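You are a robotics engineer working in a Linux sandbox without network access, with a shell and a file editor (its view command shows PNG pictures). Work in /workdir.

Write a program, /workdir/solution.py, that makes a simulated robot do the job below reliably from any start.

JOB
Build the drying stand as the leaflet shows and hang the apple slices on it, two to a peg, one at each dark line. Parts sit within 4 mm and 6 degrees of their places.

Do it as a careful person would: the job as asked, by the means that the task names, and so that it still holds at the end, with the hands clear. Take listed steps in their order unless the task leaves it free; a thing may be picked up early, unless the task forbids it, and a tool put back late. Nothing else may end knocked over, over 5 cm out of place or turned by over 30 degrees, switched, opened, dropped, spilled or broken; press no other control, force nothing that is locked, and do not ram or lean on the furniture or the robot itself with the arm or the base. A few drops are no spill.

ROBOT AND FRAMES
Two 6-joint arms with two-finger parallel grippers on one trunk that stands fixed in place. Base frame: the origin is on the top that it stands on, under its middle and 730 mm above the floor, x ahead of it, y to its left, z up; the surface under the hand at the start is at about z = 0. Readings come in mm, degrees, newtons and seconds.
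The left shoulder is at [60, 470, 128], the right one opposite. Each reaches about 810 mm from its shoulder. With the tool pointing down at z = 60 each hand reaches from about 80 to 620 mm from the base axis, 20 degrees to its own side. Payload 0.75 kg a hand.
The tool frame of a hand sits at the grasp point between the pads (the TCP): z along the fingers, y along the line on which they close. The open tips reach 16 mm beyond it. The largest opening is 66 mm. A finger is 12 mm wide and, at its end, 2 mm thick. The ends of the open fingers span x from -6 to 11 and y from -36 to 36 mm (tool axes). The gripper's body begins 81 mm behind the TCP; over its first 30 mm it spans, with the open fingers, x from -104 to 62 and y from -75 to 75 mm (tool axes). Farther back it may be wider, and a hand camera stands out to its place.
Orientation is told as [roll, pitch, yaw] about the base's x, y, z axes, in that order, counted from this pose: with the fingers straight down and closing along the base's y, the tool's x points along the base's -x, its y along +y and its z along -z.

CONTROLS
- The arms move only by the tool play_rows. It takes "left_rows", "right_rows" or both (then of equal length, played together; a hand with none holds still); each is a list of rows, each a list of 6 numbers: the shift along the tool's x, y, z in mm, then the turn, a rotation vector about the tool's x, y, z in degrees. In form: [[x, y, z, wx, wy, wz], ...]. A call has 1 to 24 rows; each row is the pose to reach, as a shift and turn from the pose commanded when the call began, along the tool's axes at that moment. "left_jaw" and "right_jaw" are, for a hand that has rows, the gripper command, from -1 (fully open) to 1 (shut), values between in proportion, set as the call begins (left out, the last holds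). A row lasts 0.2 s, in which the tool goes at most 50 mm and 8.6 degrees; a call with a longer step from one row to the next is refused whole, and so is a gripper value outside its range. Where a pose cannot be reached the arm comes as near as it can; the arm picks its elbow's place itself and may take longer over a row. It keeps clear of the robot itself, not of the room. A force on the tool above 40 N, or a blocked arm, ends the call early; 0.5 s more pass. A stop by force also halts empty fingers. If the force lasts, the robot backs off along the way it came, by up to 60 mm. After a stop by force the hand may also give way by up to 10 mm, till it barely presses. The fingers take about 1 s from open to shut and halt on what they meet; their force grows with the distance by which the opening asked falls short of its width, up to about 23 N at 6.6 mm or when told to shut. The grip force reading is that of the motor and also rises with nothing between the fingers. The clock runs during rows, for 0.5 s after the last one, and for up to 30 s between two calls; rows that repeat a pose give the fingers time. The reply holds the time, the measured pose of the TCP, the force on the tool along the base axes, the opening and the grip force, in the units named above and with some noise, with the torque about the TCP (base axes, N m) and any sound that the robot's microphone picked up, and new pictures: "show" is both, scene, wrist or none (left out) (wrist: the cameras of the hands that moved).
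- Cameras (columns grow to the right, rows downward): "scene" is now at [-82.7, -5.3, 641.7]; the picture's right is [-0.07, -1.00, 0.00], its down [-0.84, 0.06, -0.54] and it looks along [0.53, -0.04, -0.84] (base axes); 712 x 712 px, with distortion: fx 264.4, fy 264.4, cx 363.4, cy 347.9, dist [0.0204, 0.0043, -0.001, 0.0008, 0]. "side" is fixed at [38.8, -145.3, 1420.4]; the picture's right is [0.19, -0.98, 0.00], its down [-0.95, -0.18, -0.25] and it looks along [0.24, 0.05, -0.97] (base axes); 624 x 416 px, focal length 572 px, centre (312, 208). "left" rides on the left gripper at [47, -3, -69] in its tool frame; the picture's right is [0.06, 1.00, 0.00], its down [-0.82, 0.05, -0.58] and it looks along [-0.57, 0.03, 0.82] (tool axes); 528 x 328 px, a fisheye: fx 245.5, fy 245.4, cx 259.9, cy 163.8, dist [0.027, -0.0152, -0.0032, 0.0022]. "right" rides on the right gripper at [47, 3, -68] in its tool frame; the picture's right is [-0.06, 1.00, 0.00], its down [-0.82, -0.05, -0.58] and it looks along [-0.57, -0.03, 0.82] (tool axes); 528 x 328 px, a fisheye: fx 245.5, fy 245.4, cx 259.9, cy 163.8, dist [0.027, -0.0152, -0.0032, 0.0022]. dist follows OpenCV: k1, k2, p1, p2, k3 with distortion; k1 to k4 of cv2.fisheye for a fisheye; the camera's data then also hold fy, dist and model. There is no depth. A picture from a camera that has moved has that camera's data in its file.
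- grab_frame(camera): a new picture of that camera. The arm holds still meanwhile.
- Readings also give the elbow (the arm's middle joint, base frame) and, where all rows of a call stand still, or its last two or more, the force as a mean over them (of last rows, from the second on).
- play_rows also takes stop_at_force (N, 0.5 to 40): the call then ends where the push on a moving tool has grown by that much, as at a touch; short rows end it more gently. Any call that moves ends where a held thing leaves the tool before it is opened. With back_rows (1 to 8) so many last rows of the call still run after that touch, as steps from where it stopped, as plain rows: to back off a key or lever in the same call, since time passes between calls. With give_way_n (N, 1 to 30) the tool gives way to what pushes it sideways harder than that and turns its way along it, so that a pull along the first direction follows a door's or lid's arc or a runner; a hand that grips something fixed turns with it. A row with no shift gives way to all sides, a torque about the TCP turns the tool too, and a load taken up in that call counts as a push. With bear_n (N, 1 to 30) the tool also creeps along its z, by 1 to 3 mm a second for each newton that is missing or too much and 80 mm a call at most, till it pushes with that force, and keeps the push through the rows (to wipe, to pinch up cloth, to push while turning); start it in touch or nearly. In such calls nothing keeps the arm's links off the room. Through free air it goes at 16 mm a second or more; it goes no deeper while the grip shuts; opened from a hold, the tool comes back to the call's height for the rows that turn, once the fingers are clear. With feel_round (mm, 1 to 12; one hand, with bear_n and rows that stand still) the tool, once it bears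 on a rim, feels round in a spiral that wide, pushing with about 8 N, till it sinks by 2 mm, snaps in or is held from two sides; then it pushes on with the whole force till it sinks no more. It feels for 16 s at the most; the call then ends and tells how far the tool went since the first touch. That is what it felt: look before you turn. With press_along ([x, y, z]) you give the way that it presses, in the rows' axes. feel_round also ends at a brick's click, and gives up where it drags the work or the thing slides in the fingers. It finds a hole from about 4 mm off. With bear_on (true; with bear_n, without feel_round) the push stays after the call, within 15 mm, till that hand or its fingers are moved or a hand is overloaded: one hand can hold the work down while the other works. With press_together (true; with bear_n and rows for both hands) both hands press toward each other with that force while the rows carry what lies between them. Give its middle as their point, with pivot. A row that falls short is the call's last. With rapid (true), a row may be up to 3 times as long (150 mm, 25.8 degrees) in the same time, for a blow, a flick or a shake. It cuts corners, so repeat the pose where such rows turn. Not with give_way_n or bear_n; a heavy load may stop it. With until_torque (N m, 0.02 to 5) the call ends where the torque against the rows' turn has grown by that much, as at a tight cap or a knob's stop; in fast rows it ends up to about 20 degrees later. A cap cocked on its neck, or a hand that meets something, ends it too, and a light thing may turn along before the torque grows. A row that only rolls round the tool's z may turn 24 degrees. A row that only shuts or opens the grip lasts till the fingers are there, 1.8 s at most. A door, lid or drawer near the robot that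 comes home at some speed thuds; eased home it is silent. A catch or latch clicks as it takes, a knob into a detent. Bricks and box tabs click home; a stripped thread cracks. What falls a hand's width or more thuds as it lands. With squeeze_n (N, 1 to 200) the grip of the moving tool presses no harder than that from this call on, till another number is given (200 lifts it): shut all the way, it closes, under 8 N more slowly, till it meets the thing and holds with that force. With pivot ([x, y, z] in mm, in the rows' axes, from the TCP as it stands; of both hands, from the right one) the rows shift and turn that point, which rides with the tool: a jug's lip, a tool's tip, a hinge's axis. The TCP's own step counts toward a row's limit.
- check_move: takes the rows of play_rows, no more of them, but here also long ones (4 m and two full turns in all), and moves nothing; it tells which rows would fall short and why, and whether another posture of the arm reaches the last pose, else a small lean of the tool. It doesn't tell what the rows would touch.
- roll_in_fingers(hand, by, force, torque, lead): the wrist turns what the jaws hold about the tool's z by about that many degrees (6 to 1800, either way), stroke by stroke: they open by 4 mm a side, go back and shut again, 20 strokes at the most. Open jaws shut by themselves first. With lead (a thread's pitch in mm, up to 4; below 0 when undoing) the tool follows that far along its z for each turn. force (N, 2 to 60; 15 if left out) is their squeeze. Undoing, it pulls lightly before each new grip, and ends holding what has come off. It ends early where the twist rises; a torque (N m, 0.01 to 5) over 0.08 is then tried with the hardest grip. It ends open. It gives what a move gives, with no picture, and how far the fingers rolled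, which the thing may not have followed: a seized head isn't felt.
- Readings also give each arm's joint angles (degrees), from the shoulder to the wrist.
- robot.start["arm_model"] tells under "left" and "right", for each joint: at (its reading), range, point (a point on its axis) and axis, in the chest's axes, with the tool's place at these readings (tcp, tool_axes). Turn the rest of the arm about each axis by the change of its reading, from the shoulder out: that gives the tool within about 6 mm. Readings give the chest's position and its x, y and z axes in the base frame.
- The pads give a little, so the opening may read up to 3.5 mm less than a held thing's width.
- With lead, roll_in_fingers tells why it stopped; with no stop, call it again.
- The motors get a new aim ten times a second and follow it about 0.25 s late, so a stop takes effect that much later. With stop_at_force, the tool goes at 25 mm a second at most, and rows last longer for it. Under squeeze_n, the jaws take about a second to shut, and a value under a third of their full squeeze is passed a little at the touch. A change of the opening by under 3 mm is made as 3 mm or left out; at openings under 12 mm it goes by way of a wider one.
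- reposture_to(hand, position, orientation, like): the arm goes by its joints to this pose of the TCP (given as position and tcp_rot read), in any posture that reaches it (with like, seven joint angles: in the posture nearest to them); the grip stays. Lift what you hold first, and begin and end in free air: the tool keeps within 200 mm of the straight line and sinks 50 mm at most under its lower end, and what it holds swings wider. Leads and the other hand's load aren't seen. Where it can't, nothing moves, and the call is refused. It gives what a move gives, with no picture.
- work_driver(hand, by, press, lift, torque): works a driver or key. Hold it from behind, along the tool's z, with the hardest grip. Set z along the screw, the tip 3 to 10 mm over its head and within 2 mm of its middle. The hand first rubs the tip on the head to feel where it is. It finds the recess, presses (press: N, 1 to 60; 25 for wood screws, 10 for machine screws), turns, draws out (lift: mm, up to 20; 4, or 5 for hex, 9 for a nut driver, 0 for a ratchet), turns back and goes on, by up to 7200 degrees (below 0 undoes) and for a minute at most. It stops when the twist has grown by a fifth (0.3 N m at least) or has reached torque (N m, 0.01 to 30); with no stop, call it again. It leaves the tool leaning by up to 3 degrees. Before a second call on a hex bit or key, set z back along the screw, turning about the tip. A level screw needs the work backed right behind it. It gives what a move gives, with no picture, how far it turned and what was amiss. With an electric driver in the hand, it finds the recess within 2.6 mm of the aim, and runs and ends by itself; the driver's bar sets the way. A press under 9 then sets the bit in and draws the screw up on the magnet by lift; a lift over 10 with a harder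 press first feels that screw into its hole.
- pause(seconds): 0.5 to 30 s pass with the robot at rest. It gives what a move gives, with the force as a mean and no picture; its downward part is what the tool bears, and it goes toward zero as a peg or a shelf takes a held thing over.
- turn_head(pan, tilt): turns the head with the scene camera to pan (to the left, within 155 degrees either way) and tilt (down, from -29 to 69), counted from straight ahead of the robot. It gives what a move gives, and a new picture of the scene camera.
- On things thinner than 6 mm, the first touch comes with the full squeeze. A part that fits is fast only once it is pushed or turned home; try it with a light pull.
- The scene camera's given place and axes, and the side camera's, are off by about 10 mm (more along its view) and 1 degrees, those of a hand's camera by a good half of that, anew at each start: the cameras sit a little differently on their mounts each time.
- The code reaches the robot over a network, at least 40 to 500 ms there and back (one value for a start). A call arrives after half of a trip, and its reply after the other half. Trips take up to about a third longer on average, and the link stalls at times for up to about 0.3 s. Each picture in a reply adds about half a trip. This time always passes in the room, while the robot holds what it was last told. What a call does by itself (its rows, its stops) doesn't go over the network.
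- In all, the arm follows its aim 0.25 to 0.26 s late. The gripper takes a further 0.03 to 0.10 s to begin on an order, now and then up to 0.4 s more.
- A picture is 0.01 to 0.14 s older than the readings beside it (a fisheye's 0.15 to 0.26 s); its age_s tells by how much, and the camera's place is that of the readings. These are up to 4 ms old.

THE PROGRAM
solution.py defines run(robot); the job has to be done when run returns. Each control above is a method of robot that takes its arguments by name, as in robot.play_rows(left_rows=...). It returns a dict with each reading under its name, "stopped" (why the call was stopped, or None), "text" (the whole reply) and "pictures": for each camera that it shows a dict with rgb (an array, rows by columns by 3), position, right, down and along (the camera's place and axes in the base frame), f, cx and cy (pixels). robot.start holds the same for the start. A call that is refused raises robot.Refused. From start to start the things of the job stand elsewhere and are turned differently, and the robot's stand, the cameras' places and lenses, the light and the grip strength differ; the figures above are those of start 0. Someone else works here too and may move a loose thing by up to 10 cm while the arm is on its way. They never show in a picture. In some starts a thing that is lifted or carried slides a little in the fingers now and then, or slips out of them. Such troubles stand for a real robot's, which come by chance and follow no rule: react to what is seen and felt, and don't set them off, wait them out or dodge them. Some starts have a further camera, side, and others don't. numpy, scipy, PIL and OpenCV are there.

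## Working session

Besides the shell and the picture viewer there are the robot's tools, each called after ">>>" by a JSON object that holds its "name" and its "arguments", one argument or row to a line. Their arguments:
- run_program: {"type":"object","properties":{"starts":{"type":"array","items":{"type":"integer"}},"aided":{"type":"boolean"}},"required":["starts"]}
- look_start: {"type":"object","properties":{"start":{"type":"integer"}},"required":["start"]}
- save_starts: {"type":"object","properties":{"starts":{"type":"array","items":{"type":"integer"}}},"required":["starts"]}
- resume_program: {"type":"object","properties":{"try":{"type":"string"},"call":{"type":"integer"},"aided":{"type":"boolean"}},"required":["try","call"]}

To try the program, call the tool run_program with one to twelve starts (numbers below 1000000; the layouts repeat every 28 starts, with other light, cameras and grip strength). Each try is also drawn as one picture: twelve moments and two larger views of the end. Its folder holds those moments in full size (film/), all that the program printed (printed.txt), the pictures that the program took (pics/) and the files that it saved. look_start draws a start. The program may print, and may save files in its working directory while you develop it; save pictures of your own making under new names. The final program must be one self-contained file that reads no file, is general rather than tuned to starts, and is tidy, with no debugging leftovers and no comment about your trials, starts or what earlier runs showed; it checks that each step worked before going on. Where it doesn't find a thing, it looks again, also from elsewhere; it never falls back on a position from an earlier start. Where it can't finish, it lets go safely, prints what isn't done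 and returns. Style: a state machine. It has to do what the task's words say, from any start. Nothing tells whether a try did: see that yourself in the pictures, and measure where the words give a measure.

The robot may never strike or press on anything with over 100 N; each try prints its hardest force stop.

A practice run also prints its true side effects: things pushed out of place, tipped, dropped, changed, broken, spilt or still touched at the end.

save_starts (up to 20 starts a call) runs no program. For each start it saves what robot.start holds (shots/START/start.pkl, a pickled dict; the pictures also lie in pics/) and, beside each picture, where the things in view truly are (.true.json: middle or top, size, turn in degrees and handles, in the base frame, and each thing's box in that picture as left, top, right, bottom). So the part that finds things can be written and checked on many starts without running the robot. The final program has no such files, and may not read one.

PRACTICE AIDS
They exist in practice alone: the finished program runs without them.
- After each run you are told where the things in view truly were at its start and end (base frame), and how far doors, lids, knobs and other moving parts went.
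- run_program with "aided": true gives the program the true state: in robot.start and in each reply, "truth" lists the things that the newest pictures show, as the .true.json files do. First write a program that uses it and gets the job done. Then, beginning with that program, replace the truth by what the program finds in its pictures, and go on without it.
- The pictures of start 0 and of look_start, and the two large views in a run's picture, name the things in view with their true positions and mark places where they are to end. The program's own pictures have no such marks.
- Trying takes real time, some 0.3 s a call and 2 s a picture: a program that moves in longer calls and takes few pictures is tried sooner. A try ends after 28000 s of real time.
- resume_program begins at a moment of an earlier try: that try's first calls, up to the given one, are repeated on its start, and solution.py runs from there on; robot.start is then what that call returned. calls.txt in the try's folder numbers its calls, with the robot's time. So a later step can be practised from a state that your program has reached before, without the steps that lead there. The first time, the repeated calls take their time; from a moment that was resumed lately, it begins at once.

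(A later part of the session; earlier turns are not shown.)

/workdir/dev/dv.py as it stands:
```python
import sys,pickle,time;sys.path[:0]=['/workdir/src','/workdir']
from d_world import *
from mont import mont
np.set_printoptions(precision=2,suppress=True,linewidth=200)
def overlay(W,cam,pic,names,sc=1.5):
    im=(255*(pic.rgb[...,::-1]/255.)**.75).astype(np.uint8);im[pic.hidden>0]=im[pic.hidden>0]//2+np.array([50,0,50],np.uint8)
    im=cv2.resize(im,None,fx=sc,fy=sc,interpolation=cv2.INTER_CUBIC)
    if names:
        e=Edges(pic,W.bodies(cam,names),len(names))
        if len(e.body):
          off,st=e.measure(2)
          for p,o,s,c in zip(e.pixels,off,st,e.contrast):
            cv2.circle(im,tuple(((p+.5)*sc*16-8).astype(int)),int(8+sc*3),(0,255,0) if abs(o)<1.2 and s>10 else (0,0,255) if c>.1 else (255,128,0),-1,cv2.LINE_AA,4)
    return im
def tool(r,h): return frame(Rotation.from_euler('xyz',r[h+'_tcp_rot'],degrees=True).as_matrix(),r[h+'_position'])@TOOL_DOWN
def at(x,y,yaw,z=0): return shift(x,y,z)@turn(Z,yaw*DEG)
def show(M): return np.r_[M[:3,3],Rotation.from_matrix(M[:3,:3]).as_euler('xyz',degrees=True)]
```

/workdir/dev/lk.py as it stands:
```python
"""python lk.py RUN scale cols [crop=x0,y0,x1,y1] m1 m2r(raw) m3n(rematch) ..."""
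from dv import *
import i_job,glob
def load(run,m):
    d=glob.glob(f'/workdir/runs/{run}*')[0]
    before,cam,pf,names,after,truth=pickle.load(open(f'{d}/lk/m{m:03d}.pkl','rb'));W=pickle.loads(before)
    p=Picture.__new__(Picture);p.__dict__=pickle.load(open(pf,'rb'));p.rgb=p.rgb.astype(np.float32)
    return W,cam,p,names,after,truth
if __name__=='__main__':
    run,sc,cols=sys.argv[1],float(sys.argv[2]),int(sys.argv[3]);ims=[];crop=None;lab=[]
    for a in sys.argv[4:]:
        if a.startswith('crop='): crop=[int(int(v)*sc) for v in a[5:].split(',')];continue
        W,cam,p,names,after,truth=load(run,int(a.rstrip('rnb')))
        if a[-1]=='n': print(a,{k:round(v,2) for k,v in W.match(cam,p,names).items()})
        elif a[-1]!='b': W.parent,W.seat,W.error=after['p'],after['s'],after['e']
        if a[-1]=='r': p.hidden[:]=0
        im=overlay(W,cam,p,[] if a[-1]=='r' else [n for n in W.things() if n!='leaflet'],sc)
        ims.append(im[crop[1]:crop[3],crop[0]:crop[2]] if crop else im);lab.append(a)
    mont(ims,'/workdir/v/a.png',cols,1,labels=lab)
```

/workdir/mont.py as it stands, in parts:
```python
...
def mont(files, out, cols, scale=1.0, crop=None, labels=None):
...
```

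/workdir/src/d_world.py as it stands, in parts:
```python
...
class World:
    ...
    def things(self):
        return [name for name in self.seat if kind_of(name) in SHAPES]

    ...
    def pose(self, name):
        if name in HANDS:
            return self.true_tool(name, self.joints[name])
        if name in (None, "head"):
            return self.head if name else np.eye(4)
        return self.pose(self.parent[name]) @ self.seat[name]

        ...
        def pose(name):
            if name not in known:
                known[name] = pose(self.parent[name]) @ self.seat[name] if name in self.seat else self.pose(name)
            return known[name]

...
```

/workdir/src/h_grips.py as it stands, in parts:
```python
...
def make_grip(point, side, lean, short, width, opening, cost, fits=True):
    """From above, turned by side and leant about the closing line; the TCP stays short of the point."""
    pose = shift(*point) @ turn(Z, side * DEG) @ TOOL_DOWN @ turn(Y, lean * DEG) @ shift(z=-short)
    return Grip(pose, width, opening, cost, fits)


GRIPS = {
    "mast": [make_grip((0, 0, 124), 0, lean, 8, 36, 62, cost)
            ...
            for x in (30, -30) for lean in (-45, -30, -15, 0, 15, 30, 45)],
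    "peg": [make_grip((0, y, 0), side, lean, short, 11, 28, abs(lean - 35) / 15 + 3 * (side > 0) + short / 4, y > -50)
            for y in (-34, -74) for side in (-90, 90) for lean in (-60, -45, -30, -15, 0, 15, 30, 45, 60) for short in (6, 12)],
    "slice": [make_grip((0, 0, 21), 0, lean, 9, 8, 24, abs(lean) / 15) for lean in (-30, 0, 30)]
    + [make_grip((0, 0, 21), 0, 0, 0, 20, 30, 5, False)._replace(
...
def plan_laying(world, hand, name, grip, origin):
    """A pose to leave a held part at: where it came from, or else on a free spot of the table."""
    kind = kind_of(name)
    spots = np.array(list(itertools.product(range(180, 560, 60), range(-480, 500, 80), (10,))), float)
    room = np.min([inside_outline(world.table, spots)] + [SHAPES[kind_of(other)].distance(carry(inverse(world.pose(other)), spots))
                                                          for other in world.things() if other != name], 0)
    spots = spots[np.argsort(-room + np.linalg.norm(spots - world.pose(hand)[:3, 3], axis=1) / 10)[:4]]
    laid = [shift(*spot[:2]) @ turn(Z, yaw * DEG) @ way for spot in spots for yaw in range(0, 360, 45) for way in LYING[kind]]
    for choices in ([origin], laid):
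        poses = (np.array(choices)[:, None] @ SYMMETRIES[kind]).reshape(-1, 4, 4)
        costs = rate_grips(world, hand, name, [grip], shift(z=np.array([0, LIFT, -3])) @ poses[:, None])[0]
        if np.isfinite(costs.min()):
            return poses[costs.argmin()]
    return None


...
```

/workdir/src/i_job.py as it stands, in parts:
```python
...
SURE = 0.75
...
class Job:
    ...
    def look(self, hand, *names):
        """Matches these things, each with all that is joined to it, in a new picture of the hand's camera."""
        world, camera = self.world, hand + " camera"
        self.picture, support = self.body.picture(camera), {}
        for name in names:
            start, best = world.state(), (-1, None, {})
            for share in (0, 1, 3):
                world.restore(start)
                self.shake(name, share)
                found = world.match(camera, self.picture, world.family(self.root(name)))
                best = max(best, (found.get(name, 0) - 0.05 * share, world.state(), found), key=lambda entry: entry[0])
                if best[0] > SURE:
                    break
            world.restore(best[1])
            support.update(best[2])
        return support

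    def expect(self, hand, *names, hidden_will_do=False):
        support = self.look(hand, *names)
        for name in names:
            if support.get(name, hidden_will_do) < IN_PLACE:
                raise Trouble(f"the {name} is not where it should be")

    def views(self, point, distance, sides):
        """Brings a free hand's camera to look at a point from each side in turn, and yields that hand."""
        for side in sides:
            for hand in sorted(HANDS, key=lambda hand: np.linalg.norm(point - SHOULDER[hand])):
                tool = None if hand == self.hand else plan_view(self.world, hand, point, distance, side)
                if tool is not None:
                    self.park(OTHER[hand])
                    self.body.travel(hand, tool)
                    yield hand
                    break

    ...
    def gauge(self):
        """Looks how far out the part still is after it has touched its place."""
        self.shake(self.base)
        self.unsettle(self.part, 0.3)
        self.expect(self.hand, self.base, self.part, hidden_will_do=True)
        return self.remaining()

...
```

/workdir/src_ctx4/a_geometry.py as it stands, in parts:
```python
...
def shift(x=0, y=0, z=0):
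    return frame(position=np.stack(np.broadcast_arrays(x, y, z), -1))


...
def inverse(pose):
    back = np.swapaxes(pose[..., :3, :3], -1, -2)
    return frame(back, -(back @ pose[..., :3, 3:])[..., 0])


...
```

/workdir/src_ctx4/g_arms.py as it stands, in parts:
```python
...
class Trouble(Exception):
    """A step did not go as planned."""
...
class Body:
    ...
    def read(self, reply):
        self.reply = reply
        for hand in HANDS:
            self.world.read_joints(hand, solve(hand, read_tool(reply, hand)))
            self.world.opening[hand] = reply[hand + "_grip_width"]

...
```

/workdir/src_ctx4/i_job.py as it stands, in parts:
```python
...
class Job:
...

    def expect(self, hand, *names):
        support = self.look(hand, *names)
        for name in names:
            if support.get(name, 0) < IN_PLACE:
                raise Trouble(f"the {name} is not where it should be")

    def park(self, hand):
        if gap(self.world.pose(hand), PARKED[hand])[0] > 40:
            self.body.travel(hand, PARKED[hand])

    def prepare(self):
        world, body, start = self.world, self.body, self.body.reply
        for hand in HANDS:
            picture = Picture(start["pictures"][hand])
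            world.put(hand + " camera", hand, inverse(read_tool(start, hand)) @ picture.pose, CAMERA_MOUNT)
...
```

>>> {"name": "run_program", "arguments": {
  "starts": [0,1,4,12]
}}

```text
start 0: the program ran to its end; ended at 519 s after 232 calls; force stops 0; side effects: none; picture: runs/020_start0/film.png
truly, at the start (base frame, mm): drying stand foot middle [497.0, -120.0, 29.0], turned 180.0 degrees; forked mast middle [362.0, 287.0, 73.0], turned 162.0 degrees; cross bar middle [190.0, -94.0, 15.0], turned 88.0 degrees; drying peg middle [334.0, 147.0, 27.0], turned -101.0 degrees; cored apple slice middle [424.0, -364.0, 38.0], turned -103.0 degrees; cored apple slice middle [406.0, -442.0, 38.0], turned -103.0 degrees; drying peg middle [326.0, 104.0, 27.0], turned -101.0 degrees; cored apple slice middle [467.0, -374.0, 38.0], turned -103.0 degrees; cored apple slice middle [449.0, -451.0, 38.0], turned -103.0 degrees; drying peg middle [318.0, 65.0, 27.0], turned -101.0 degrees; cored apple slice middle [510.0, -383.0, 38.0], turned -103.0 degrees; cored apple slice middle [492.0, -461.0, 38.0], turned -103.0 degrees; drying peg middle [310.0, 24.0, 27.0], turned -101.0 degrees; cored apple slice middle [553.0, -393.0, 38.0], turned -103.0 degrees; cored apple slice middle [535.0, -471.0, 38.0], turned -103.0 degrees; peg rest middle [312.0, 86.0, 14.0], turned -101.0 degrees
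truly, at the end (base frame, mm): drying stand foot middle [497.0, -120.0, 29.0], turned 180.0 degrees; forked mast middle [497.0, -175.0, 97.0], turned 180.0 degrees; cross bar middle [497.0, -175.0, 154.0], turned -180.0 degrees; drying peg middle [334.0, 147.0, 27.0], turned -101.0 degrees; cored apple slice middle [424.0, -364.0, 38.0], turned -103.0 degrees; cored apple slice middle [406.0, -442.0, 38.0], turned -103.0 degrees; drying peg middle [325.0, 104.0, 27.0], turned -101.0 degrees; cored apple slice middle [467.0, -374.0, 38.0], turned -103.0 degrees; cored apple slice middle [449.0, -451.0, 38.0], turned -103.0 degrees; drying peg middle [318.0, 64.0, 27.0], turned -101.0 degrees; cored apple slice middle [510.0, -383.0, 38.0], turned -103.0 degrees; cored apple slice middle [492.0, -461.0, 38.0], turned -103.0 degrees; drying peg middle [310.0, 22.0, 27.0], turned -101.0 degrees; cored apple slice middle [553.0, -393.0, 38.0], turned -103.0 degrees; cored apple slice middle [535.0, -471.0, 38.0], turned -103.0 degrees; slice rack middle [479.0, -417.0, 12.0], turned -103.0 degrees
end DONE 2 calls 232 real 537

start 1: the program ran to its end; ended at 816 s after 372 calls; force stops 0; side effects: gr peg is still touched; picture: runs/020_start1/film.png
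truly, at the start (base frame, mm): drying stand foot middle [461.0, -122.0, 29.0], turned -97.0 degrees; forked mast middle [141.0, 21.0, 73.0], turned 158.0 degrees; cross bar middle [267.0, -101.0, 15.0], turned 112.0 degrees; drying peg middle [445.0, 216.0, 27.0], turned -116.0 degrees; cored apple slice middle [299.0, -366.0, 38.0], turned -102.0 degrees; cored apple slice middle [283.0, -444.0, 38.0], turned -102.0 degrees; drying peg middle [426.0, 177.0, 27.0], turned -116.0 degrees; cored apple slice middle [342.0, -375.0, 38.0], turned -102.0 degrees; cored apple slice middle [326.0, -453.0, 38.0], turned -102.0 degrees; drying peg middle [408.0, 140.0, 27.0], turned -116.0 degrees; cored apple slice middle [385.0, -384.0, 38.0], turned -102.0 degrees; cored apple slice middle [369.0, -462.0, 38.0], turned -102.0 degrees; drying peg middle [390.0, 103.0, 27.0], turned -116.0 degrees; cored apple slice middle [428.0, -393.0, 38.0], turned -102.0 degrees; cored apple slice middle [412.0, -471.0, 38.0], turned -102.0 degrees; peg rest middle [408.0, 163.0, 14.0], turned -116.0 degrees
truly, at the end (base frame, mm): drying stand foot middle [461.0, -122.0, 29.0], turned -97.0 degrees; forked mast middle [515.0, -128.0, 97.0], turned 84.0 degrees; cross bar middle [515.0, -129.0, 154.0], turned 85.0 degrees; drying peg middle [303.0, -471.0, 313.0], turned -90.0 degrees; cored apple slice middle [299.0, -366.0, 38.0], turned -102.0 degrees; cored apple slice middle [283.0, -444.0, 38.0], turned -102.0 degrees; drying peg middle [455.0, -168.0, 152.0], turned 72.0 degrees; cored apple slice middle [342.0, -375.0, 38.0], turned -102.0 degrees; cored apple slice middle [326.0, -453.0, 38.0], turned -102.0 degrees; drying peg middle [462.0, -80.0, 152.0], turned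 -97.0 degrees; cored apple slice middle [385.0, -384.0, 38.0], turned -102.0 degrees; cored apple slice middle [369.0, -462.0, 38.0], turned -102.0 degrees; drying peg middle [426.0, 10.0, 29.0], turned -94.0 degrees; cored apple slice middle [428.0, -393.0, 38.0], turned -102.0 degrees; cored apple slice middle [412.0, -471.0, 38.0], turned -102.0 degrees; slice rack middle [355.0, -418.0, 12.0], turned -102.0 degrees
end DONE 5 calls 372 real 886

start 4: the program ran to its end; ended at 488 s after 227 calls; force stops 0; side effects: none; picture: runs/020_start4/film.png
truly, at the start (base frame, mm): drying stand foot middle [467.0, -132.0, 29.0], turned -2.0 degrees; forked mast middle [226.0, 223.0, 73.0], turned -19.0 degrees; cross bar middle [159.0, -98.0, 15.0], turned 71.0 degrees; drying peg middle [321.0, 165.0, 27.0], turned -86.0 degrees; cored apple slice middle [358.0, -296.0, 38.0], turned -94.0 degrees; cored apple slice middle [353.0, -376.0, 38.0], turned -94.0 degrees; drying peg middle [323.0, 122.0, 27.0], turned -86.0 degrees; cored apple slice middle [402.0, -299.0, 38.0], turned -94.0 degrees; cored apple slice middle [397.0, -379.0, 38.0], turned -94.0 degrees; drying peg middle [326.0, 81.0, 27.0], turned -86.0 degrees; cored apple slice middle [446.0, -302.0, 38.0], turned -94.0 degrees; cored apple slice middle [441.0, -382.0, 38.0], turned -94.0 degrees; drying peg middle [329.0, 39.0, 27.0], turned -86.0 degrees; cored apple slice middle [490.0, -305.0, 38.0], turned -94.0 degrees; cored apple slice middle [485.0, -385.0, 38.0], turned -94.0 degrees; peg rest middle [315.0, 101.0, 14.0], turned -86.0 degrees
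truly, at the end (base frame, mm): drying stand foot middle [467.0, -132.0, 29.0], turned -2.0 degrees; forked mast middle [469.0, -77.0, 97.0], turned -2.0 degrees; cross bar middle [470.0, -77.0, 154.0], turned 177.0 degrees; drying peg middle [320.0, 166.0, 27.0], turned -86.0 degrees; cored apple slice middle [358.0, -296.0, 38.0], turned -94.0 degrees; cored apple slice middle [353.0, -376.0, 38.0], turned -94.0 degrees; drying peg middle [323.0, 122.0, 27.0], turned -86.0 degrees; cored apple slice middle [402.0, -299.0, 38.0], turned -94.0 degrees; cored apple slice middle [397.0, -379.0, 38.0], turned -94.0 degrees; drying peg middle [326.0, 82.0, 27.0], turned -86.0 degrees; cored apple slice middle [446.0, -302.0, 38.0], turned -94.0 degrees; cored apple slice middle [441.0, -382.0, 38.0], turned -94.0 degrees; drying peg middle [329.0, 40.0, 27.0], turned -86.0 degrees; cored apple slice middle [490.0, -305.0, 38.0], turned -94.0 degrees; cored apple slice middle [485.0, -385.0, 38.0], turned -94.0 degrees; slice rack middle [422.0, -341.0, 12.0], turned -94.0 degrees
end DONE 2 calls 227 real 514

start 12: the program ran to its end; ended at 779 s after 352 calls; force stops 0; side effects: gr peg is still touched; picture: runs/020_start12/film.png
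truly, at the start (base frame, mm): drying stand foot middle [315.0, -176.0, 29.0], turned -88.0 degrees; forked mast middle [129.0, -4.0, 73.0], turned 40.0 degrees; cross bar middle [46.0, -124.0, 15.0], turned -164.0 degrees; drying peg middle [366.0, 171.0, 27.0], turned -96.0 degrees; cored apple slice middle [232.0, -400.0, 38.0], turned -105.0 degrees; cored apple slice middle [212.0, -477.0, 38.0], turned -105.0 degrees; drying peg middle [361.0, 127.0, 27.0], turned -96.0 degrees; cored apple slice middle [275.0, -411.0, 38.0], turned -105.0 degrees; cored apple slice middle [254.0, -488.0, 38.0], turned -105.0 degrees; drying peg middle [357.0, 87.0, 27.0], turned -96.0 degrees; cored apple slice middle [317.0, -423.0, 38.0], turned -105.0 degrees; cored apple slice middle [296.0, -500.0, 38.0], turned -105.0 degrees; drying peg middle [353.0, 45.0, 27.0], turned -96.0 degrees; cored apple slice middle [360.0, -434.0, 38.0], turned -105.0 degrees; cored apple slice middle [339.0, -511.0, 38.0], turned -105.0 degrees; peg rest middle [349.0, 108.0, 14.0], turned -96.0 degrees
truly, at the end (base frame, mm): drying stand foot middle [315.0, -176.0, 29.0], turned -88.0 degrees; forked mast middle [370.0, -174.0, 97.0], turned 93.0 degrees; cross bar middle [370.0, -174.0, 154.0], turned -86.0 degrees; drying peg middle [304.0, -468.0, 314.0], turned -80.0 degrees; cored apple slice middle [232.0, -400.0, 38.0], turned -105.0 degrees; cored apple slice middle [212.0, -477.0, 38.0], turned -105.0 degrees; drying peg middle [316.0, -222.0, 152.0], turned -89.0 degrees; cored apple slice middle [275.0, -411.0, 38.0], turned -105.0 degrees; cored apple slice middle [254.0, -488.0, 38.0], turned -105.0 degrees; drying peg middle [309.0, -135.0, 152.0], turned -85.0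 degrees; cored apple slice middle [317.0, -423.0, 38.0], turned -105.0 degrees; cored apple slice middle [296.0, -500.0, 38.0], turned -105.0 degrees; drying peg middle [303.0, -55.0, 152.0], turned -85.0 degrees; cored apple slice middle [360.0, -434.0, 38.0], turned -105.0 degrees; cored apple slice middle [339.0, -511.0, 38.0], turned -105.0 degrees; slice rack middle [286.0, -456.0, 12.0], turned -105.0 degrees
end DONE 5 calls 352 real 832
```

```bash
cd /workdir; python dev/sm.py 020 | cut -c1-220
```

```text
# 020_start0

c23 s L>R lp20,p9,p-1, [-0.1 0. -1. -0. -0.4 0.1]
c79 f R lp19,p6,p-0, [-0.2 -0.2 -0.1 0.4 0.3 0.4]
c109 h1 R
   !! Trouble in BRING: the bar is not where it should be <m107 c124 r p3:0.95>
    RECOVERR
   !! Trouble in BRING: the bar is not where it should be <m115 c136 r p3:0.96>
    RECOVERR
   !! Trouble in BRING: the bar is not where it should be <m123 c148 r p3:0.95>
    RECOVERR
   !! Trouble in BRING: the bar is not where it should be <m131 c160 r p3:0.96>
    RECOVERR
   !! Trouble in BRING: the bar is not where it should be <m139 c172 r p3:0.96>
    RECOVERR
   !! Trouble in BRING: the bar is not where it should be <m147 c184 r p3:0.97>
    RECOVERR
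   !! Trouble in BRING: the bar is not where it should be <m155 c196 r p3:0.96>
    RECOVERR
   !! Trouble in BRING: the bar is not where it should be <m163 c208 r p3:0.97>
    RECOVERR
   !! Trouble in BRING: the bar is not where it should be <m171 c220 r p3:0.97>
    RECOVER
   !! Not done: hole 1, hole 2, hole 3, hole 4, inner line of peg 3, inner line of peg 1, inner line of peg 4, inner line of peg 2, outer line of peg 3, out
   
# 020_start1

c22 s R lp30,21,p8,p-1, [-0. 0.1 -1. 0. -0. -0.1]
c61 f R lp19,p5,p-0, [-0.3 -0.1 -0.2 0.1 0.1 -0.3]
c95 h1 L lp10,p0, [ 0.1 -0.3 0. 1.4 -0. 1.9]
c125 h2 L lp21,6,p0, [ 0.1 -0.3 0.1 1.4 -0. 1.4]
c166 h3 L>R lp20,8,p1, [ 0.5 -6.7 -0.1 3. 0. 2.5]
c220 ADJUST h3 7,p0, [-0.1 -0.4 0. 1.5 -0. -1. ]
c237 h4 L>R
   !! Trouble in BRING: the bar is not where it should be <m171 c274 r p0:0.92>
    RECOVERR
   !! Trouble in BRING: the bar is not where it should be <m179 c286 r p0:0.94>
    RECOVERR
   !! Trouble in BRING: the bar is not where it should be <m187 c298 r p0:0.94>
    RECOVERR
   !! Trouble in BRING: the bar is not where it should be <m195 c310 r p0:0.94>
    RECOVERR
   !! Trouble in BRING: the bar is not where it should be <m203 c322 r p0:0.91>
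    RECOVERR
   !! Trouble in BRING: the bar is not where it should be <m211 c334 r p0:0.93>
    RECOVERR
   !! Trouble in BRING: the bar is not where it should be <m219 c346 r p0:0.94>
    RECOVERR
   !! Trouble in BRING: the bar is not where it should be <m227 c358 r p0:0.90>
    RECOVERR
   !! Trouble in BRING: the bar is not where it should be <m235 c370 r p0:0.91>
    RECOVER
   !! Trouble in GIVE_UP: there is no place to put the peg0 down
   
   !! Not done: hole 4, inner line of peg 3, inner line of peg 1, inner line of peg 4, inner line of peg 2, outer line of peg 3, outer line of peg 1, outer 
   
# 020_start12

c24 s R lp30,22,p8,p-2, [-0.1 0.1 -1.4 -0.1 0.2 0.1]
c63 f R lp20,p8,p2,3,p3,3, [-0.1 0. 1.8 -0.1 0.5 0.4]
c109 h1 L lp9,p0, [ 0. -0.2 0. 1.1 -0. 0.9]
c140 h2 L lp8,p0, [ 0.1 -0.4 0. 1.3 0. 1.8]
c167 h3 R lp22,8,p0, [-0.2 -0.4 -0. 1.6 -0. -1.9]
c203 h4 L>R
   !! Trouble in BRING: the bar is not where it should be <m158 c239 r p0:0.96>
    RECOVERR
   !! Trouble in BRING: the bar is not where it should be <m166 c253 r p0:0.97>
    RECOVERR
   !! Trouble in BRING: the bar is not where it should be <m174 c267 r p0:0.98>
    RECOVERR
   !! Trouble in BRING: the bar is not where it should be <m182 c281 r p0:0.98>
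    RECOVERR
   !! Trouble in BRING: the bar is not where it should be <m190 c295 r p0:0.97>
    RECOVERR
   !! Trouble in BRING: the bar is not where it should be <m198 c309 r p0:0.97>
    RECOVERR
   !! Trouble in BRING: the bar is not where it should be <m206 c323 r p0:0.97>
    RECOVERR
   !! Trouble in BRING: the bar is not where it should be <m214 c337 r p0:0.97>
    RECOVERR
   !! Trouble in BRING: the bar is not where it should be <m222 c349 r p0:0.97>
    RECOVER
   !! Trouble in GIVE_UP: there is no place to put the peg0 down
   
   !! Not done: hole 4, inner line of peg 3, inner line of peg 1, inner line of peg 4, inner line of peg 2, outer line of peg 3, outer line of peg 1, outer 
   
# 020_start4

c23 s L lp30,18,p8,p0, [ 0. 0. -1.4 -0.1 0.3 -0.3]
c61 f R lp20,p7,p-0, [ 0.1 0.2 -0.1 -0. -0.4 -0.7]
c100 h4 R
   !! Trouble in BRING: the bar is not where it should be <m108 c117 r p3:0.94>
    RECOVERR
   !! Trouble in BRING: the bar is not where it should be <m116 c129 r p3:0.97>
    RECOVERR
   !! Trouble in BRING: the bar is not where it should be <m124 c141 r p3:0.96>
    RECOVERR
   !! Trouble in BRING: the bar is not where it should be <m132 c153 r p3:0.97>
    RECOVERR
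   !! Trouble in BRING: the bar is not where it should be <m140 c165 r p3:0.95>
    RECOVERR
   !! Trouble in BRING: the bar is not where it should be <m148 c177 r p3:0.95>
    RECOVERR
   !! Trouble in BRING: the bar is not where it should be <m156 c189 r p3:0.95>
    RECOVERR
   !! Trouble in BRING: the bar is not where it should be <m164 c201 r p3:0.95>
    RECOVERR
   !! Trouble in BRING: the bar is not where it should be <m172 c213 r p3:0.95>
    RECOVER
   !! Not done: hole 4, hole 3, hole 2, hole 1, inner line of peg 2, inner line of peg 4, inner line of peg 1, inner line of peg 3, outer line of peg 2, out
   
```

```bash
cd /workdir/dev; python - <<'E'
from lk import *
ims=[]
for run,m in (('020_start0',107),('020_start4',108),('020_start1',171),('020_start12',158)):
    W,cam,p,names,after,truth=load(run,m)
    ims.append(overlay(W,cam,p,[n for n in W.things() if n!='leaflet'],1))
    h=cam.split()[0];print(run,show(inverse(W.pose('bar'))@W.pose(h)), (inverse(W.pose('bar'))@W.pose(h))[:3,2],(inverse(W.pose('bar'))@W.pose(h))[:3,0])
mont(ims,'/workdir/v/a.png',2,1)
E
```

```text
020_start0 [-121.15  -87.22    5.32 -119.07   -7.41   77.1 ] [-0.84  0.26 -0.48] [0.22 0.97 0.13]
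020_start4 [124.36 -90.51   5.92 162.94 -28.52  98.46] [ 0.22  0.49 -0.84] [-0.13  0.87  0.48]
020_start1 [123.81 -89.56   6.07 164.48 -10.18  93.  ] [ 0.26  0.18 -0.95] [-0.05  0.98  0.18]
020_start12 [124.98 -91.84   4.99 179.64 -14.52  90.46] [ 0.    0.25 -0.97] [-0.01  0.97  0.25]
```

View /workdir/v/a.png

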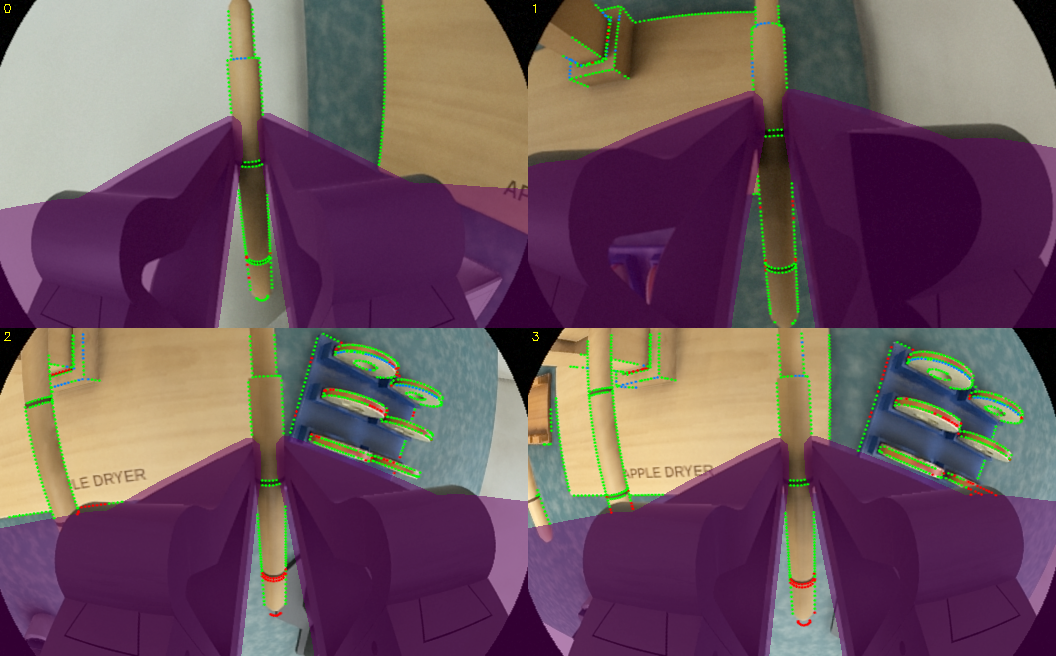

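```bash
cd /workdir; python - <<'E'
p='src/h_grips.py';s=open(p).read()
old=s[s.index('    "peg": [make_grip'):s.index('    "slice": [make_grip')]
s=s.replace(old,'''    "peg": [make_grip((0, y, 0), side, lean, short, 11, 28, blindness(y, side, lean) + abs(lean - 40) / 25 + short / 4, y > -50)
            for y in (-21, -34, -74) for side in (-90, 90) for lean in (-60, -40, -20, 0, 15, 30, 38, 45, 60) for short in (6, 12)],
''')
s=s.replace('''GRIPS = {''','''def blindness(y, side, lean):
    """The cost of a grip on a peg whose camera doesn't see well beyond the tenon."""
    return 7 if side > 0 or y < -50 else max(TENON + 14 - y - 50 / np.cos(lean * DEG), 0) / 3


GRIPS = {''',1)
s=s.replace("    for choices in ([origin], laid):","    for choices in ([origin], laid, shift(z=7) @ laid):")
open(p,'w').write(s)
p='src/i_job.py';s=open(p).read()
old=s[s.index('    def expect(self'):s.index('    def views(self')]
s=s.replace(old,'''    def expect(self, hand, *names):
        """Raises trouble unless each thing shows where it should; for one out of view, what it stands on must."""
        support = self.look(hand, *names)
        for name in names:
            if self.evidence(name, support, name != self.part) < IN_PLACE:
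                raise Trouble(f"the {name} is not where it should be")

    def evidence(self, name, support, indirect=True):
        """The support for a thing; if it is out of view and that will do, for the nearest thing that bears it."""
        if name in support or not indirect:
            return support.get(name, 0)
        return self.evidence(self.world.parent[name], support) if self.world.parent[name] else SURE

''')
s=s.replace("found.get(name, 0) - 0.05 * share","self.evidence(name, found, name != self.part) - 0.05 * share")
s=s.replace("                if best[0] > SURE:","                if best[0] >= SURE:")
s=s.replace(", hidden_will_do=True","")
open(p,'w').write(s)
E
grep -n "SURE" src/i_job.py; cd dev; (python dry.py $(seq 0 13) > d1.txt & python dry.py $(seq 14 27) > d2.txt; wait); cat d1.txt d2.txt | cut -c1-58
```

```text
15:SURE = 0.75
99:                if best[0] >= SURE:
116:        return self.evidence(self.world.parent[name], support) if self.world.parent[name] else SURE
136:        if support.get(self.part, 0) < SURE:
 0 [ 497. -120.  180.] 801 L>15 R1 | R15 R9 L4 L3 | R0 R/3
 1 [ 461. -122.  -97.] 808 R2 R1 | L3 L6 L>17 L>17 | R0 R0
 2 [ 476. -133. -176.] 687 R1 R1 | R11 R10 L5 L4 | R0 R/3 
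 3 [ 479. -190.    3.] 720 R1 R1 | R5 R10 L>17 L>17 | R1 R
 4 [ 467. -132.   -2.] 722 L14 R1 | R3 R3 R4 R7 | R0 R0 R0
 5 [ 413. -188. -179.] 765 R1 R0 | R8 R9 L5 L4 | R0 R0 R0 
 6 [ 444. -126.  -84.] 857 R2 R1 | L3 L6 L>17 L>17 | R0 R0
 7 [ 392. -165.  166.] 758 L>15 R0 | R8 L7 L4 L3 | R0 R0 R
 8 [ 533. -207. -167.] 797 R1 R1 | R11 R13 L>17 L>17 | R0 
 9 [ 455. -136.  -95.] 856 R3 R1 | L3 L6 L>17 L>17 | R0 R0
10 [441. -90. -94.] 834 R5 R2 | L3 L3 L>17 L>17 | R0 R0 R0
11 [ 423. -174.  179.] 670 R2 R0 | R11 R6 L5 L3 | R0 R/3 R
12 [ 315. -176.  -88.] 690 R0 R0 | L3 R4 R7 L>17 | R2 R0 R
13 [ 353. -129.   86.] 773 L5 R4 | L10 L12 L>17 L>18 | R0 
14 [ 397. -158.  104.] 759 R7 R0 | L5 L12 L>18 L>18 | R0 R
15 [ 552. -181. -173.] 842 R1 R1 | R13 R13 L>17 L12 | R0 R
16 [342. -53.   0.] 628 L3 L2 | L>17 L14 L12 L14 | R0 R0 R
17 [ 363. -134.  -96.] 754 L6 R0 | L3 L3 R10 L>17 | R0 R0 
18 [ 460. -133.  -90.] 831 R2 R1 | L3 L6 L>17 L>17 | R0 R0
19 [ 528. -124.   -2.] 756 L>17 R1 | R4 R7 R10 R13 | R0 R4
20 [ 392. -114.   96.] 809 R0 R0 | L6 L11 L>18 L>18 | R0 R
21 [ 441. -151.  -87.] 822 R1 R1 | L3 L8 R12 L>17 | R0 R0 
22 [ 434. -222.    8.] 732 R15 R0 | R5 R6 R12 L>17 | R1 R0
23 [ 403. -136.   87.] 746 R0 R2 | L9 R9 L>17 L>18 | R0 R0
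24 [ 429. -169.  174.] 674 R1 R0 | R17 R9 L4 L3 | R1 R/3 R
25 [ 568. -225. -171.] 852 R1 R3 | R12 R8 R11 L>17 | R0 R/
26 [ 558. -209. -163.] 836 R1 R3 | R10 R7 R12 L>17 | R0 R1
27 [307. -44. -90.] 705 L2 R1 | L4 L7 L9 L11 | R0 R0 R0 R0
```

>>> {"name": "run_program", "arguments": {
  "starts": [0,1,4,16]
}}

```text
start 0: the program ran to its end; ended at 783 s after 350 calls; force stops 0; side effects: none; picture: runs/021_start0/film.png
truly, at the start (base frame, mm): drying stand foot middle [497.0, -120.0, 29.0], turned 180.0 degrees; forked mast middle [362.0, 287.0, 73.0], turned 162.0 degrees; cross bar middle [190.0, -94.0, 15.0], turned 88.0 degrees; drying peg middle [334.0, 147.0, 27.0], turned -101.0 degrees; cored apple slice middle [424.0, -364.0, 38.0], turned -103.0 degrees; cored apple slice middle [406.0, -442.0, 38.0], turned -103.0 degrees; drying peg middle [326.0, 104.0, 27.0], turned -101.0 degrees; cored apple slice middle [467.0, -374.0, 38.0], turned -103.0 degrees; cored apple slice middle [449.0, -451.0, 38.0], turned -103.0 degrees; drying peg middle [318.0, 65.0, 27.0], turned -101.0 degrees; cored apple slice middle [510.0, -383.0, 38.0], turned -103.0 degrees; cored apple slice middle [492.0, -461.0, 38.0], turned -103.0 degrees; drying peg middle [310.0, 24.0, 27.0], turned -101.0 degrees; cored apple slice middle [553.0, -393.0, 38.0], turned -103.0 degrees; cored apple slice middle [535.0, -471.0, 38.0], turned -103.0 degrees; peg rest middle [312.0, 86.0, 14.0], turned -101.0 degrees
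truly, at the end (base frame, mm): drying stand foot middle [495.0, -126.0, 29.0], turned -178.0 degrees; forked mast middle [496.0, -181.0, 97.0], turned -178.0 degrees; cross bar middle [496.0, -181.0, 154.0], turned -178.0 degrees; drying peg middle [334.0, 148.0, 27.0], turned -101.0 degrees; cored apple slice middle [424.0, -364.0, 38.0], turned -103.0 degrees; cored apple slice middle [406.0, -442.0, 38.0], turned -103.0 degrees; drying peg middle [459.0, -152.0, 30.0], turned 164.0 degrees; cored apple slice middle [467.0, -374.0, 38.0], turned -103.0 degrees; cored apple slice middle [449.0, -451.0, 38.0], turned -103.0 degrees; drying peg middle [539.0, -118.0, 151.0], turned -176.0 degrees; cored apple slice middle [510.0, -383.0, 38.0], turned -103.0 degrees; cored apple slice middle [492.0, -461.0, 38.0], turned -103.0 degrees; drying peg middle [620.0, -119.0, 151.0], turned -179.0 degrees; cored apple slice middle [553.0, -393.0, 38.0], turned -103.0 degrees; cored apple slice middle [535.0, -471.0, 38.0], turned -103.0 degrees; slice rack middle [479.0, -417.0, 12.0], turned -103.0 degrees
end DONE 4 calls 350 real 772

start 1: the program ran to its end; ended at 1027 s after 512 calls; force stops 0; side effects: none; picture: runs/021_start1/film.png
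truly, at the start (base frame, mm): drying stand foot middle [461.0, -122.0, 29.0], turned -97.0 degrees; forked mast middle [141.0, 21.0, 73.0], turned 158.0 degrees; cross bar middle [267.0, -101.0, 15.0], turned 112.0 degrees; drying peg middle [445.0, 216.0, 27.0], turned -116.0 degrees; cored apple slice middle [299.0, -366.0, 38.0], turned -102.0 degrees; cored apple slice middle [283.0, -444.0, 38.0], turned -102.0 degrees; drying peg middle [426.0, 177.0, 27.0], turned -116.0 degrees; cored apple slice middle [342.0, -375.0, 38.0], turned -102.0 degrees; cored apple slice middle [326.0, -453.0, 38.0], turned -102.0 degrees; drying peg middle [408.0, 140.0, 27.0], turned -116.0 degrees; cored apple slice middle [385.0, -384.0, 38.0], turned -102.0 degrees; cored apple slice middle [369.0, -462.0, 38.0], turned -102.0 degrees; drying peg middle [390.0, 103.0, 27.0], turned -116.0 degrees; cored apple slice middle [428.0, -393.0, 38.0], turned -102.0 degrees; cored apple slice middle [412.0, -471.0, 38.0], turned -102.0 degrees; peg rest middle [408.0, 163.0, 14.0], turned -116.0 degrees
truly, at the end (base frame, mm): drying stand foot middle [461.0, -122.0, 29.0], turned -97.0 degrees; forked mast middle [514.0, -128.0, 97.0], turned 83.0 degrees; cross bar middle [513.0, -128.0, 155.0], turned -97.0 degrees; drying peg middle [441.0, -245.0, 148.0], turned 78.0 degrees; cored apple slice middle [481.0, 3.0, 143.0], turned -92.0 degrees; cored apple slice middle [458.0, -168.0, 143.0], turned -94.0 degrees; drying peg middle [449.0, -167.0, 148.0], turned 83.0 degrees; cored apple slice middle [470.0, -78.0, 143.0], turned -95.0 degrees; cored apple slice middle [449.0, -245.0, 143.0], turned 84.0 degrees; drying peg middle [461.0, -78.0, 148.0], turned -106.0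 degrees; cored apple slice middle [434.0, 9.0, 138.0], turned 89.0 degrees; cored apple slice middle [412.0, -164.0, 138.0], turned 86.0 degrees; drying peg middle [471.0, 3.0, 148.0], turned -102.0 degrees; cored apple slice middle [425.0, -73.0, 138.0], turned -95.0 degrees; cored apple slice middle [405.0, -240.0, 138.0], turned -100.0 degrees; slice rack middle [355.0, -418.0, 12.0], turned -102.0 degrees
end DONE 14 calls 512 real 1115

start 4: the program ran to its end; ended at 1511 s after 722 calls; force stops 0; side effects: none; picture: runs/021_start4/film.png
truly, at the start (base frame, mm): drying stand foot middle [467.0, -132.0, 29.0], turned -2.0 degrees; forked mast middle [226.0, 223.0, 73.0], turned -19.0 degrees; cross bar middle [159.0, -98.0, 15.0], turned 71.0 degrees; drying peg middle [321.0, 165.0, 27.0], turned -86.0 degrees; cored apple slice middle [358.0, -296.0, 38.0], turned -94.0 degrees; cored apple slice middle [353.0, -376.0, 38.0], turned -94.0 degrees; drying peg middle [323.0, 122.0, 27.0], turned -86.0 degrees; cored apple slice middle [402.0, -299.0, 38.0], turned -94.0 degrees; cored apple slice middle [397.0, -379.0, 38.0], turned -94.0 degrees; drying peg middle [326.0, 81.0, 27.0], turned -86.0 degrees; cored apple slice middle [446.0, -302.0, 38.0], turned -94.0 degrees; cored apple slice middle [441.0, -382.0, 38.0], turned -94.0 degrees; drying peg middle [329.0, 39.0, 27.0], turned -86.0 degrees; cored apple slice middle [490.0, -305.0, 38.0], turned -94.0 degrees; cored apple slice middle [485.0, -385.0, 38.0], turned -94.0 degrees; peg rest middle [315.0, 101.0, 14.0], turned -86.0 degrees
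truly, at the end (base frame, mm): drying stand foot middle [404.0, -125.0, 29.0], turned -2.0 degrees; forked mast middle [405.0, -72.0, 97.0], turned -2.0 degrees; cross bar middle [405.0, -73.0, 155.0], turned 178.0 degrees; drying peg middle [280.0, -126.0, 149.0], turned -4.0 degrees; cored apple slice middle [528.0, -133.0, 143.0], turned -9.0 degrees; cored apple slice middle [356.0, -148.0, 140.0], turned 164.0 degrees; drying peg middle [357.0, -131.0, 148.0], turned -13.0 degrees; cored apple slice middle [446.0, -125.0, 143.0], turned -10.0 degrees; cored apple slice middle [281.0, -120.0, 143.0], turned 0.0 degrees; drying peg middle [446.0, -133.0, 149.0], turned -8.0 degrees; cored apple slice middle [446.0, -302.0, 39.0], turned -94.0 degrees; cored apple slice middle [354.0, -179.0, 136.0], turned 173.0 degrees; drying peg middle [527.0, -136.0, 149.0], turned -4.0 degrees; cored apple slice middle [490.0, -305.0, 39.0], turned -94.0 degrees; cored apple slice middle [485.0, -385.0, 39.0], turned -94.0 degrees; slice rack middle [421.0, -341.0, 12.0], turned -94.0 degrees
end DONE 10 calls 722 real 1531

start 16: the program ran to its end; ended at 1129 s after 514 calls; force stops 0; side effects: none; picture: runs/021_start16/film.png
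truly, at the start (base frame, mm): drying stand foot middle [342.0, -53.0, 29.0], turned 0.0 degrees; forked mast middle [53.0, 269.0, 73.0], turned 83.0 degrees; cross bar middle [-6.0, 131.0, 15.0], turned 161.0 degrees; drying peg middle [233.0, 361.0, 27.0], turned -114.0 degrees; cored apple slice middle [155.0, -229.0, 38.0], turned -99.0 degrees; cored apple slice middle [143.0, -308.0, 38.0], turned -99.0 degrees; drying peg middle [215.0, 321.0, 27.0], turned -114.0 degrees; cored apple slice middle [199.0, -236.0, 38.0], turned -99.0 degrees; cored apple slice middle [187.0, -315.0, 38.0], turned -99.0 degrees; drying peg middle [199.0, 284.0, 27.0], turned -114.0 degrees; cored apple slice middle [242.0, -243.0, 38.0], turned -99.0 degrees; cored apple slice middle [230.0, -322.0, 38.0], turned -99.0 degrees; drying peg middle [182.0, 246.0, 27.0], turned -114.0 degrees; cored apple slice middle [286.0, -249.0, 38.0], turned -99.0 degrees; cored apple slice middle [274.0, -328.0, 38.0], turned -99.0 degrees; leaflet middle [484.0, 383.0, 133.0], turned -97.0 degrees
truly, at the end (base frame, mm): drying stand foot middle [343.0, -50.0, 29.0], turned 1.0 degrees; forked mast middle [342.0, 3.0, 97.0], turned -179.0 degrees; cross bar middle [342.0, 2.0, 155.0], turned -179.0 degrees; drying peg middle [219.0, -57.0, 148.0], turned 4.0 degrees; cored apple slice middle [298.0, -93.0, 138.0], turned -178.0 degrees; cored apple slice middle [298.0, -45.0, 143.0], turned 174.0 degrees; drying peg middle [297.0, -56.0, 148.0], turned -3.0 degrees; cored apple slice middle [465.0, -92.0, 137.0], turned -4.0 degrees; cored apple slice middle [467.0, -46.0, 143.0], turned -6.0 degrees; drying peg middle [385.0, -55.0, 148.0], turned -11.0 degrees; cored apple slice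 middle [221.0, -92.0, 138.0], turned 1.0 degrees; cored apple slice middle [219.0, -48.0, 143.0], turned -178.0 degrees; drying peg middle [466.0, -55.0, 148.0], turned -30.0 degrees; cored apple slice middle [384.0, -93.0, 138.0], turned -180.0 degrees; cored apple slice middle [384.0, -45.0, 143.0], turned 179.0 degrees; leaflet middle [484.0, 383.0, 133.0], turned -97.0 degrees
end DONE 14 calls 514 real 1199
```

```bash
cd /workdir; python dev/sm.py 021 | cut -c1-200
```

```text
# 021_start0

c23 s L>R lp21,p9,p-1, [ 0. 0.1 -1.2 0. -0.7 -0.1]
c74 f R lp25,p14,p0, [ 0.2 -0.1 -0.1 -0.2 0.3 0.1]
c104 h1 R lp12,9,p0, [-0. -0.3 0. 1.9 -0. -0. ]
c134 h2 R lp9,p0, [-0. -0.2 0.1 1.8 -0. -0.8]
c165 h3 L lp21,11,p11,9,p
   !! Trouble in PUSH: the left arm can't reach there
    RECOVER WITHDRAW lp23,23, WITHDRAW lp23,22, WITHDRAW
   !! Trouble in WITHDRAW: the left arm can't reach there
    RECOVER WITHDRAW unseen<m175 c246 l p1:0.07> CHECK unseen<m183 c249 r p1:0.02> unseen<m191 c251 r p1:0.03> unseen<m199 c253 r p1:0.03> SEEK
   !! Trouble in SEEK: the peg1 is nowhere to be seen
    RECOVER SEEK
   !! Trouble in SEEK: the peg1 is nowhere to be seen
    RECOVER SEEK
   !! Trouble in SEEK: the peg1 is nowhere to be seen
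    RECOVER SEEK
   !! Trouble in SEEK: the peg1 is nowhere to be seen
    RECOVER SEEK
   !! Trouble in SEEK: the peg1 is nowhere to be seen
    RECOVER SEEK
   !! Trouble in SEEK: the peg1 is nowhere to be seen
    RECOVER SEEK
   !! Trouble in SEEK: the peg1 is nowhere to be seen
    RECOVER
   !! Not done: hole 2, hole 3, hole 4, inner line of peg 3, inner line of peg 1, inner line of peg 4, inner line of peg 2, outer line of peg 3, outer line 
   
# 021_start1

c22 s R lp30,23,p11,p-1, [-0. 0.1 -1. 0.1 -0.1 -0.1]
c59 f R lp22,p12,p2,p-1, [-0.1 -0.1 -0.6 0.2 -0. -0.3]
c98 h1 L lp20,10,p1, [ 0.1 -0.7 0. -0.1 0. 1.4]
c137 h2 L lp6,p0, [ 0.1 -0.6 0.1 1.1 -0. 1.8]
c163 h3 L>R lp8,p0, [-0.2 -0.3 -0. 1.4 -0. -0.4]
c215 h4 L>R lp9,p0, [-0. -0.4 0. 1.1 -0. -0.6]
c266 i3 R lp6, [-0. -1.1 -0.1 0.4 0. -0.2]
c292 i1 R lp6, [ 0.2 0.5 -0.2 -0.1 0. -0.3]
c319 i4 R lp7, [-0.2 -0.9 -0.2 0.2 0. 0.1]
c347 i2 R lp7, [ 0. 1.3 -0.1 -0.2 0. -0. ]
c374 o3 R lp5, [ 0.5 -0.4 -0. -1.7 0. -0.4]
c402 o1 R lp6, [-0.8 -1.1 0. -0.3 0. 0.7]
c431 o4 R lp6, [ 0.7 0.3 -0.1 -0.3 -0. -0.3]
c458 o2 R lp6, [-0.7 -0.3 0.1 -0.5 0. 0. ]
c485 ADJUST i2 -1,p5, [-0.7 -0.4 0. -0.5 0. -0.1] INSPECT
   !! The stand is built and all slices hang at their lines.
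   
# 021_start16

c23 s L lp18,p-0, [ 0.1 -0.1 -0.5 0.2 0.7 -0. ]
c50 f L lp22,p11,p3,1, [-0. 0.1 11.4 -0.5 -4.2 0.5]
c89 ADJUST f 5,p5,5, [-0.2 -0.4 2.3 -0.9 -0. -0.1]
c114 h4 R lp19,10,p1, [-0. -1.5 0. 1.6 -0. -1. ]
c154 h3 L lp8,p4,2,p2,2, [-0. -0.3 -0.1 2.4 -0. -1.6]
c193 h2 L lp9,p1, [ 0.1 0. -0. 1.8 0. 1.4]
c228 h1 L lp8,p0, [-0.1 -0.3 -0. 1.5 0. 0.3]
c257 i2 R lp6, [ 0.6 -1.4 0. 0.7 0. -0. ]
c286 i4 R lp8, [ 0.8 -0. 0. 0.1 0. 0.1]
c313 i1 R lp7, [ 0.8 -0.7 -0. 0.5 0. 0.3]
c342 i3 R lp7, [-0.1 0.2 -0. 0.2 0. -0.3]
c372 ADJUST i2 2,p7, [-0. 1.2 -0.1 0.5 0. -0.1]
c394 o2 R lp5, [-0.2 0. -0.1 -0.5 0. -0.4]
c422 o4 R lp5, [ 0.4 0. -0.1 -0.7 0. 0.9]
c450 o1 R lp5, [ 0.3 0.2 -0.1 -0.9 0. 0. ]
c478 o3 R lp6, [-0.2 -1.6 -0. -0.7 0. 0.2] INSPECT
   !! The stand is built and all slices hang at their lines.
   
# 021_start4

c23 s L
   !! Trouble in BRING: the foot is not where it should be <m66 c38 l mast:0.92>
    RECOVERL lp27,p16,p5,p-2, [ 0.1 0. -1.3 -0.2 0.3 -0.3]
c71 f R lp18,p4,p-0, [ 0.1 0. -0.1 -1.1 -0.3 0.1]
c103 h4 R lp11,p0, [-0.1 -0.6 -0. 1.1 -0. -2.1]
c134 h3 R lp7,p0, [ 0.1 -0.5 -0. 0.9 -0. 0.4]
c165 h2 R lp23,23, WITHDRAW lp8,p1, [ 0.1 -0.6 0. 1.3 -0. 0.4]
c217 ADJUST h3 2,p0, [-0.1 -0.4 -0. 1.8 -0. -2.1]
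c234 h1 R lp10,p0, [ 0.1 -0.5 0. 1.1 -0. 1.2]
c268 i2 R lp6, [-0.2 1. -0.2 0.4 0. 0. ]
c295 i4 R lp6, [-0.2 0.3 -0.1 0.1 0. 0.3]
c322 i1 R lp6, [ 0.2 0.8 -0.1 0. 0. 0.5]
c350 i3 R lp6, [ 1. -0.2 0.2 1.4 0. 0.9]
c377 o2 R lp5, [-1. 1. -0.2 -0.2 0. 0.2]
c404 ADJUST i2 5,p5, [ 0.3 -2.5 -0. 2.1 0. -4.3]
c426 ADJUST i2 1,p5, [ 0.1 0.6 -0.1 -0. 0. 0.7]
c445 ADJUST i3 2,p7, [-0. 0.5 -0.1 -0.4 0. 0.1]
c464 ADJUST i4 -1,p7, [ 0.7 -0.9 -0. 0.5 0. 0.5]
c485 ADJUST o2 1,p8, [-0.1 2. -0.1 -1.3 0. -0.3]
c505 ADJUST i2 2,p4, unseen<m333 c525 r s4:0.06> CHECK unseen<m343 c528 r s4:0.03> unseen<m353 c530 r s4:0.12> unseen<m363 c532 r s4:0.00> SEEK
   !! Trouble in SEEK: the slice4 is nowhere to be seen
    RECOVER SEEK
   !! Trouble in SEEK: the slice4 is nowhere to be seen
    RECOVER SEEK
   !! Trouble in SEEK: the slice4 is nowhere to be seen
    RECOVER SEEK
   !! Trouble in SEEK: the slice4 is nowhere to be seen
    RECOVER SEEK
   !! Trouble in SEEK: the slice4 is nowhere to be seen
    RECOVER SEEK
   !! Trouble in SEEK: the slice4 is nowhere to be seen
    RECOVER SEEK
   !! Trouble in SEEK: the slice4 is nowhere to be seen
    RECOVER SEEK
   !! Trouble in SEEK: the slice4 is nowhere to be seen
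    RECOVER SEEK
   !! Trouble in SEEK: the slice4 is nowhere to be seen
    RECOVER
   !! Not done: inner line of peg 2, inner line of peg 4, outer line of peg 2, outer line of peg 4, outer line of peg 1, outer line of peg 3
   
```

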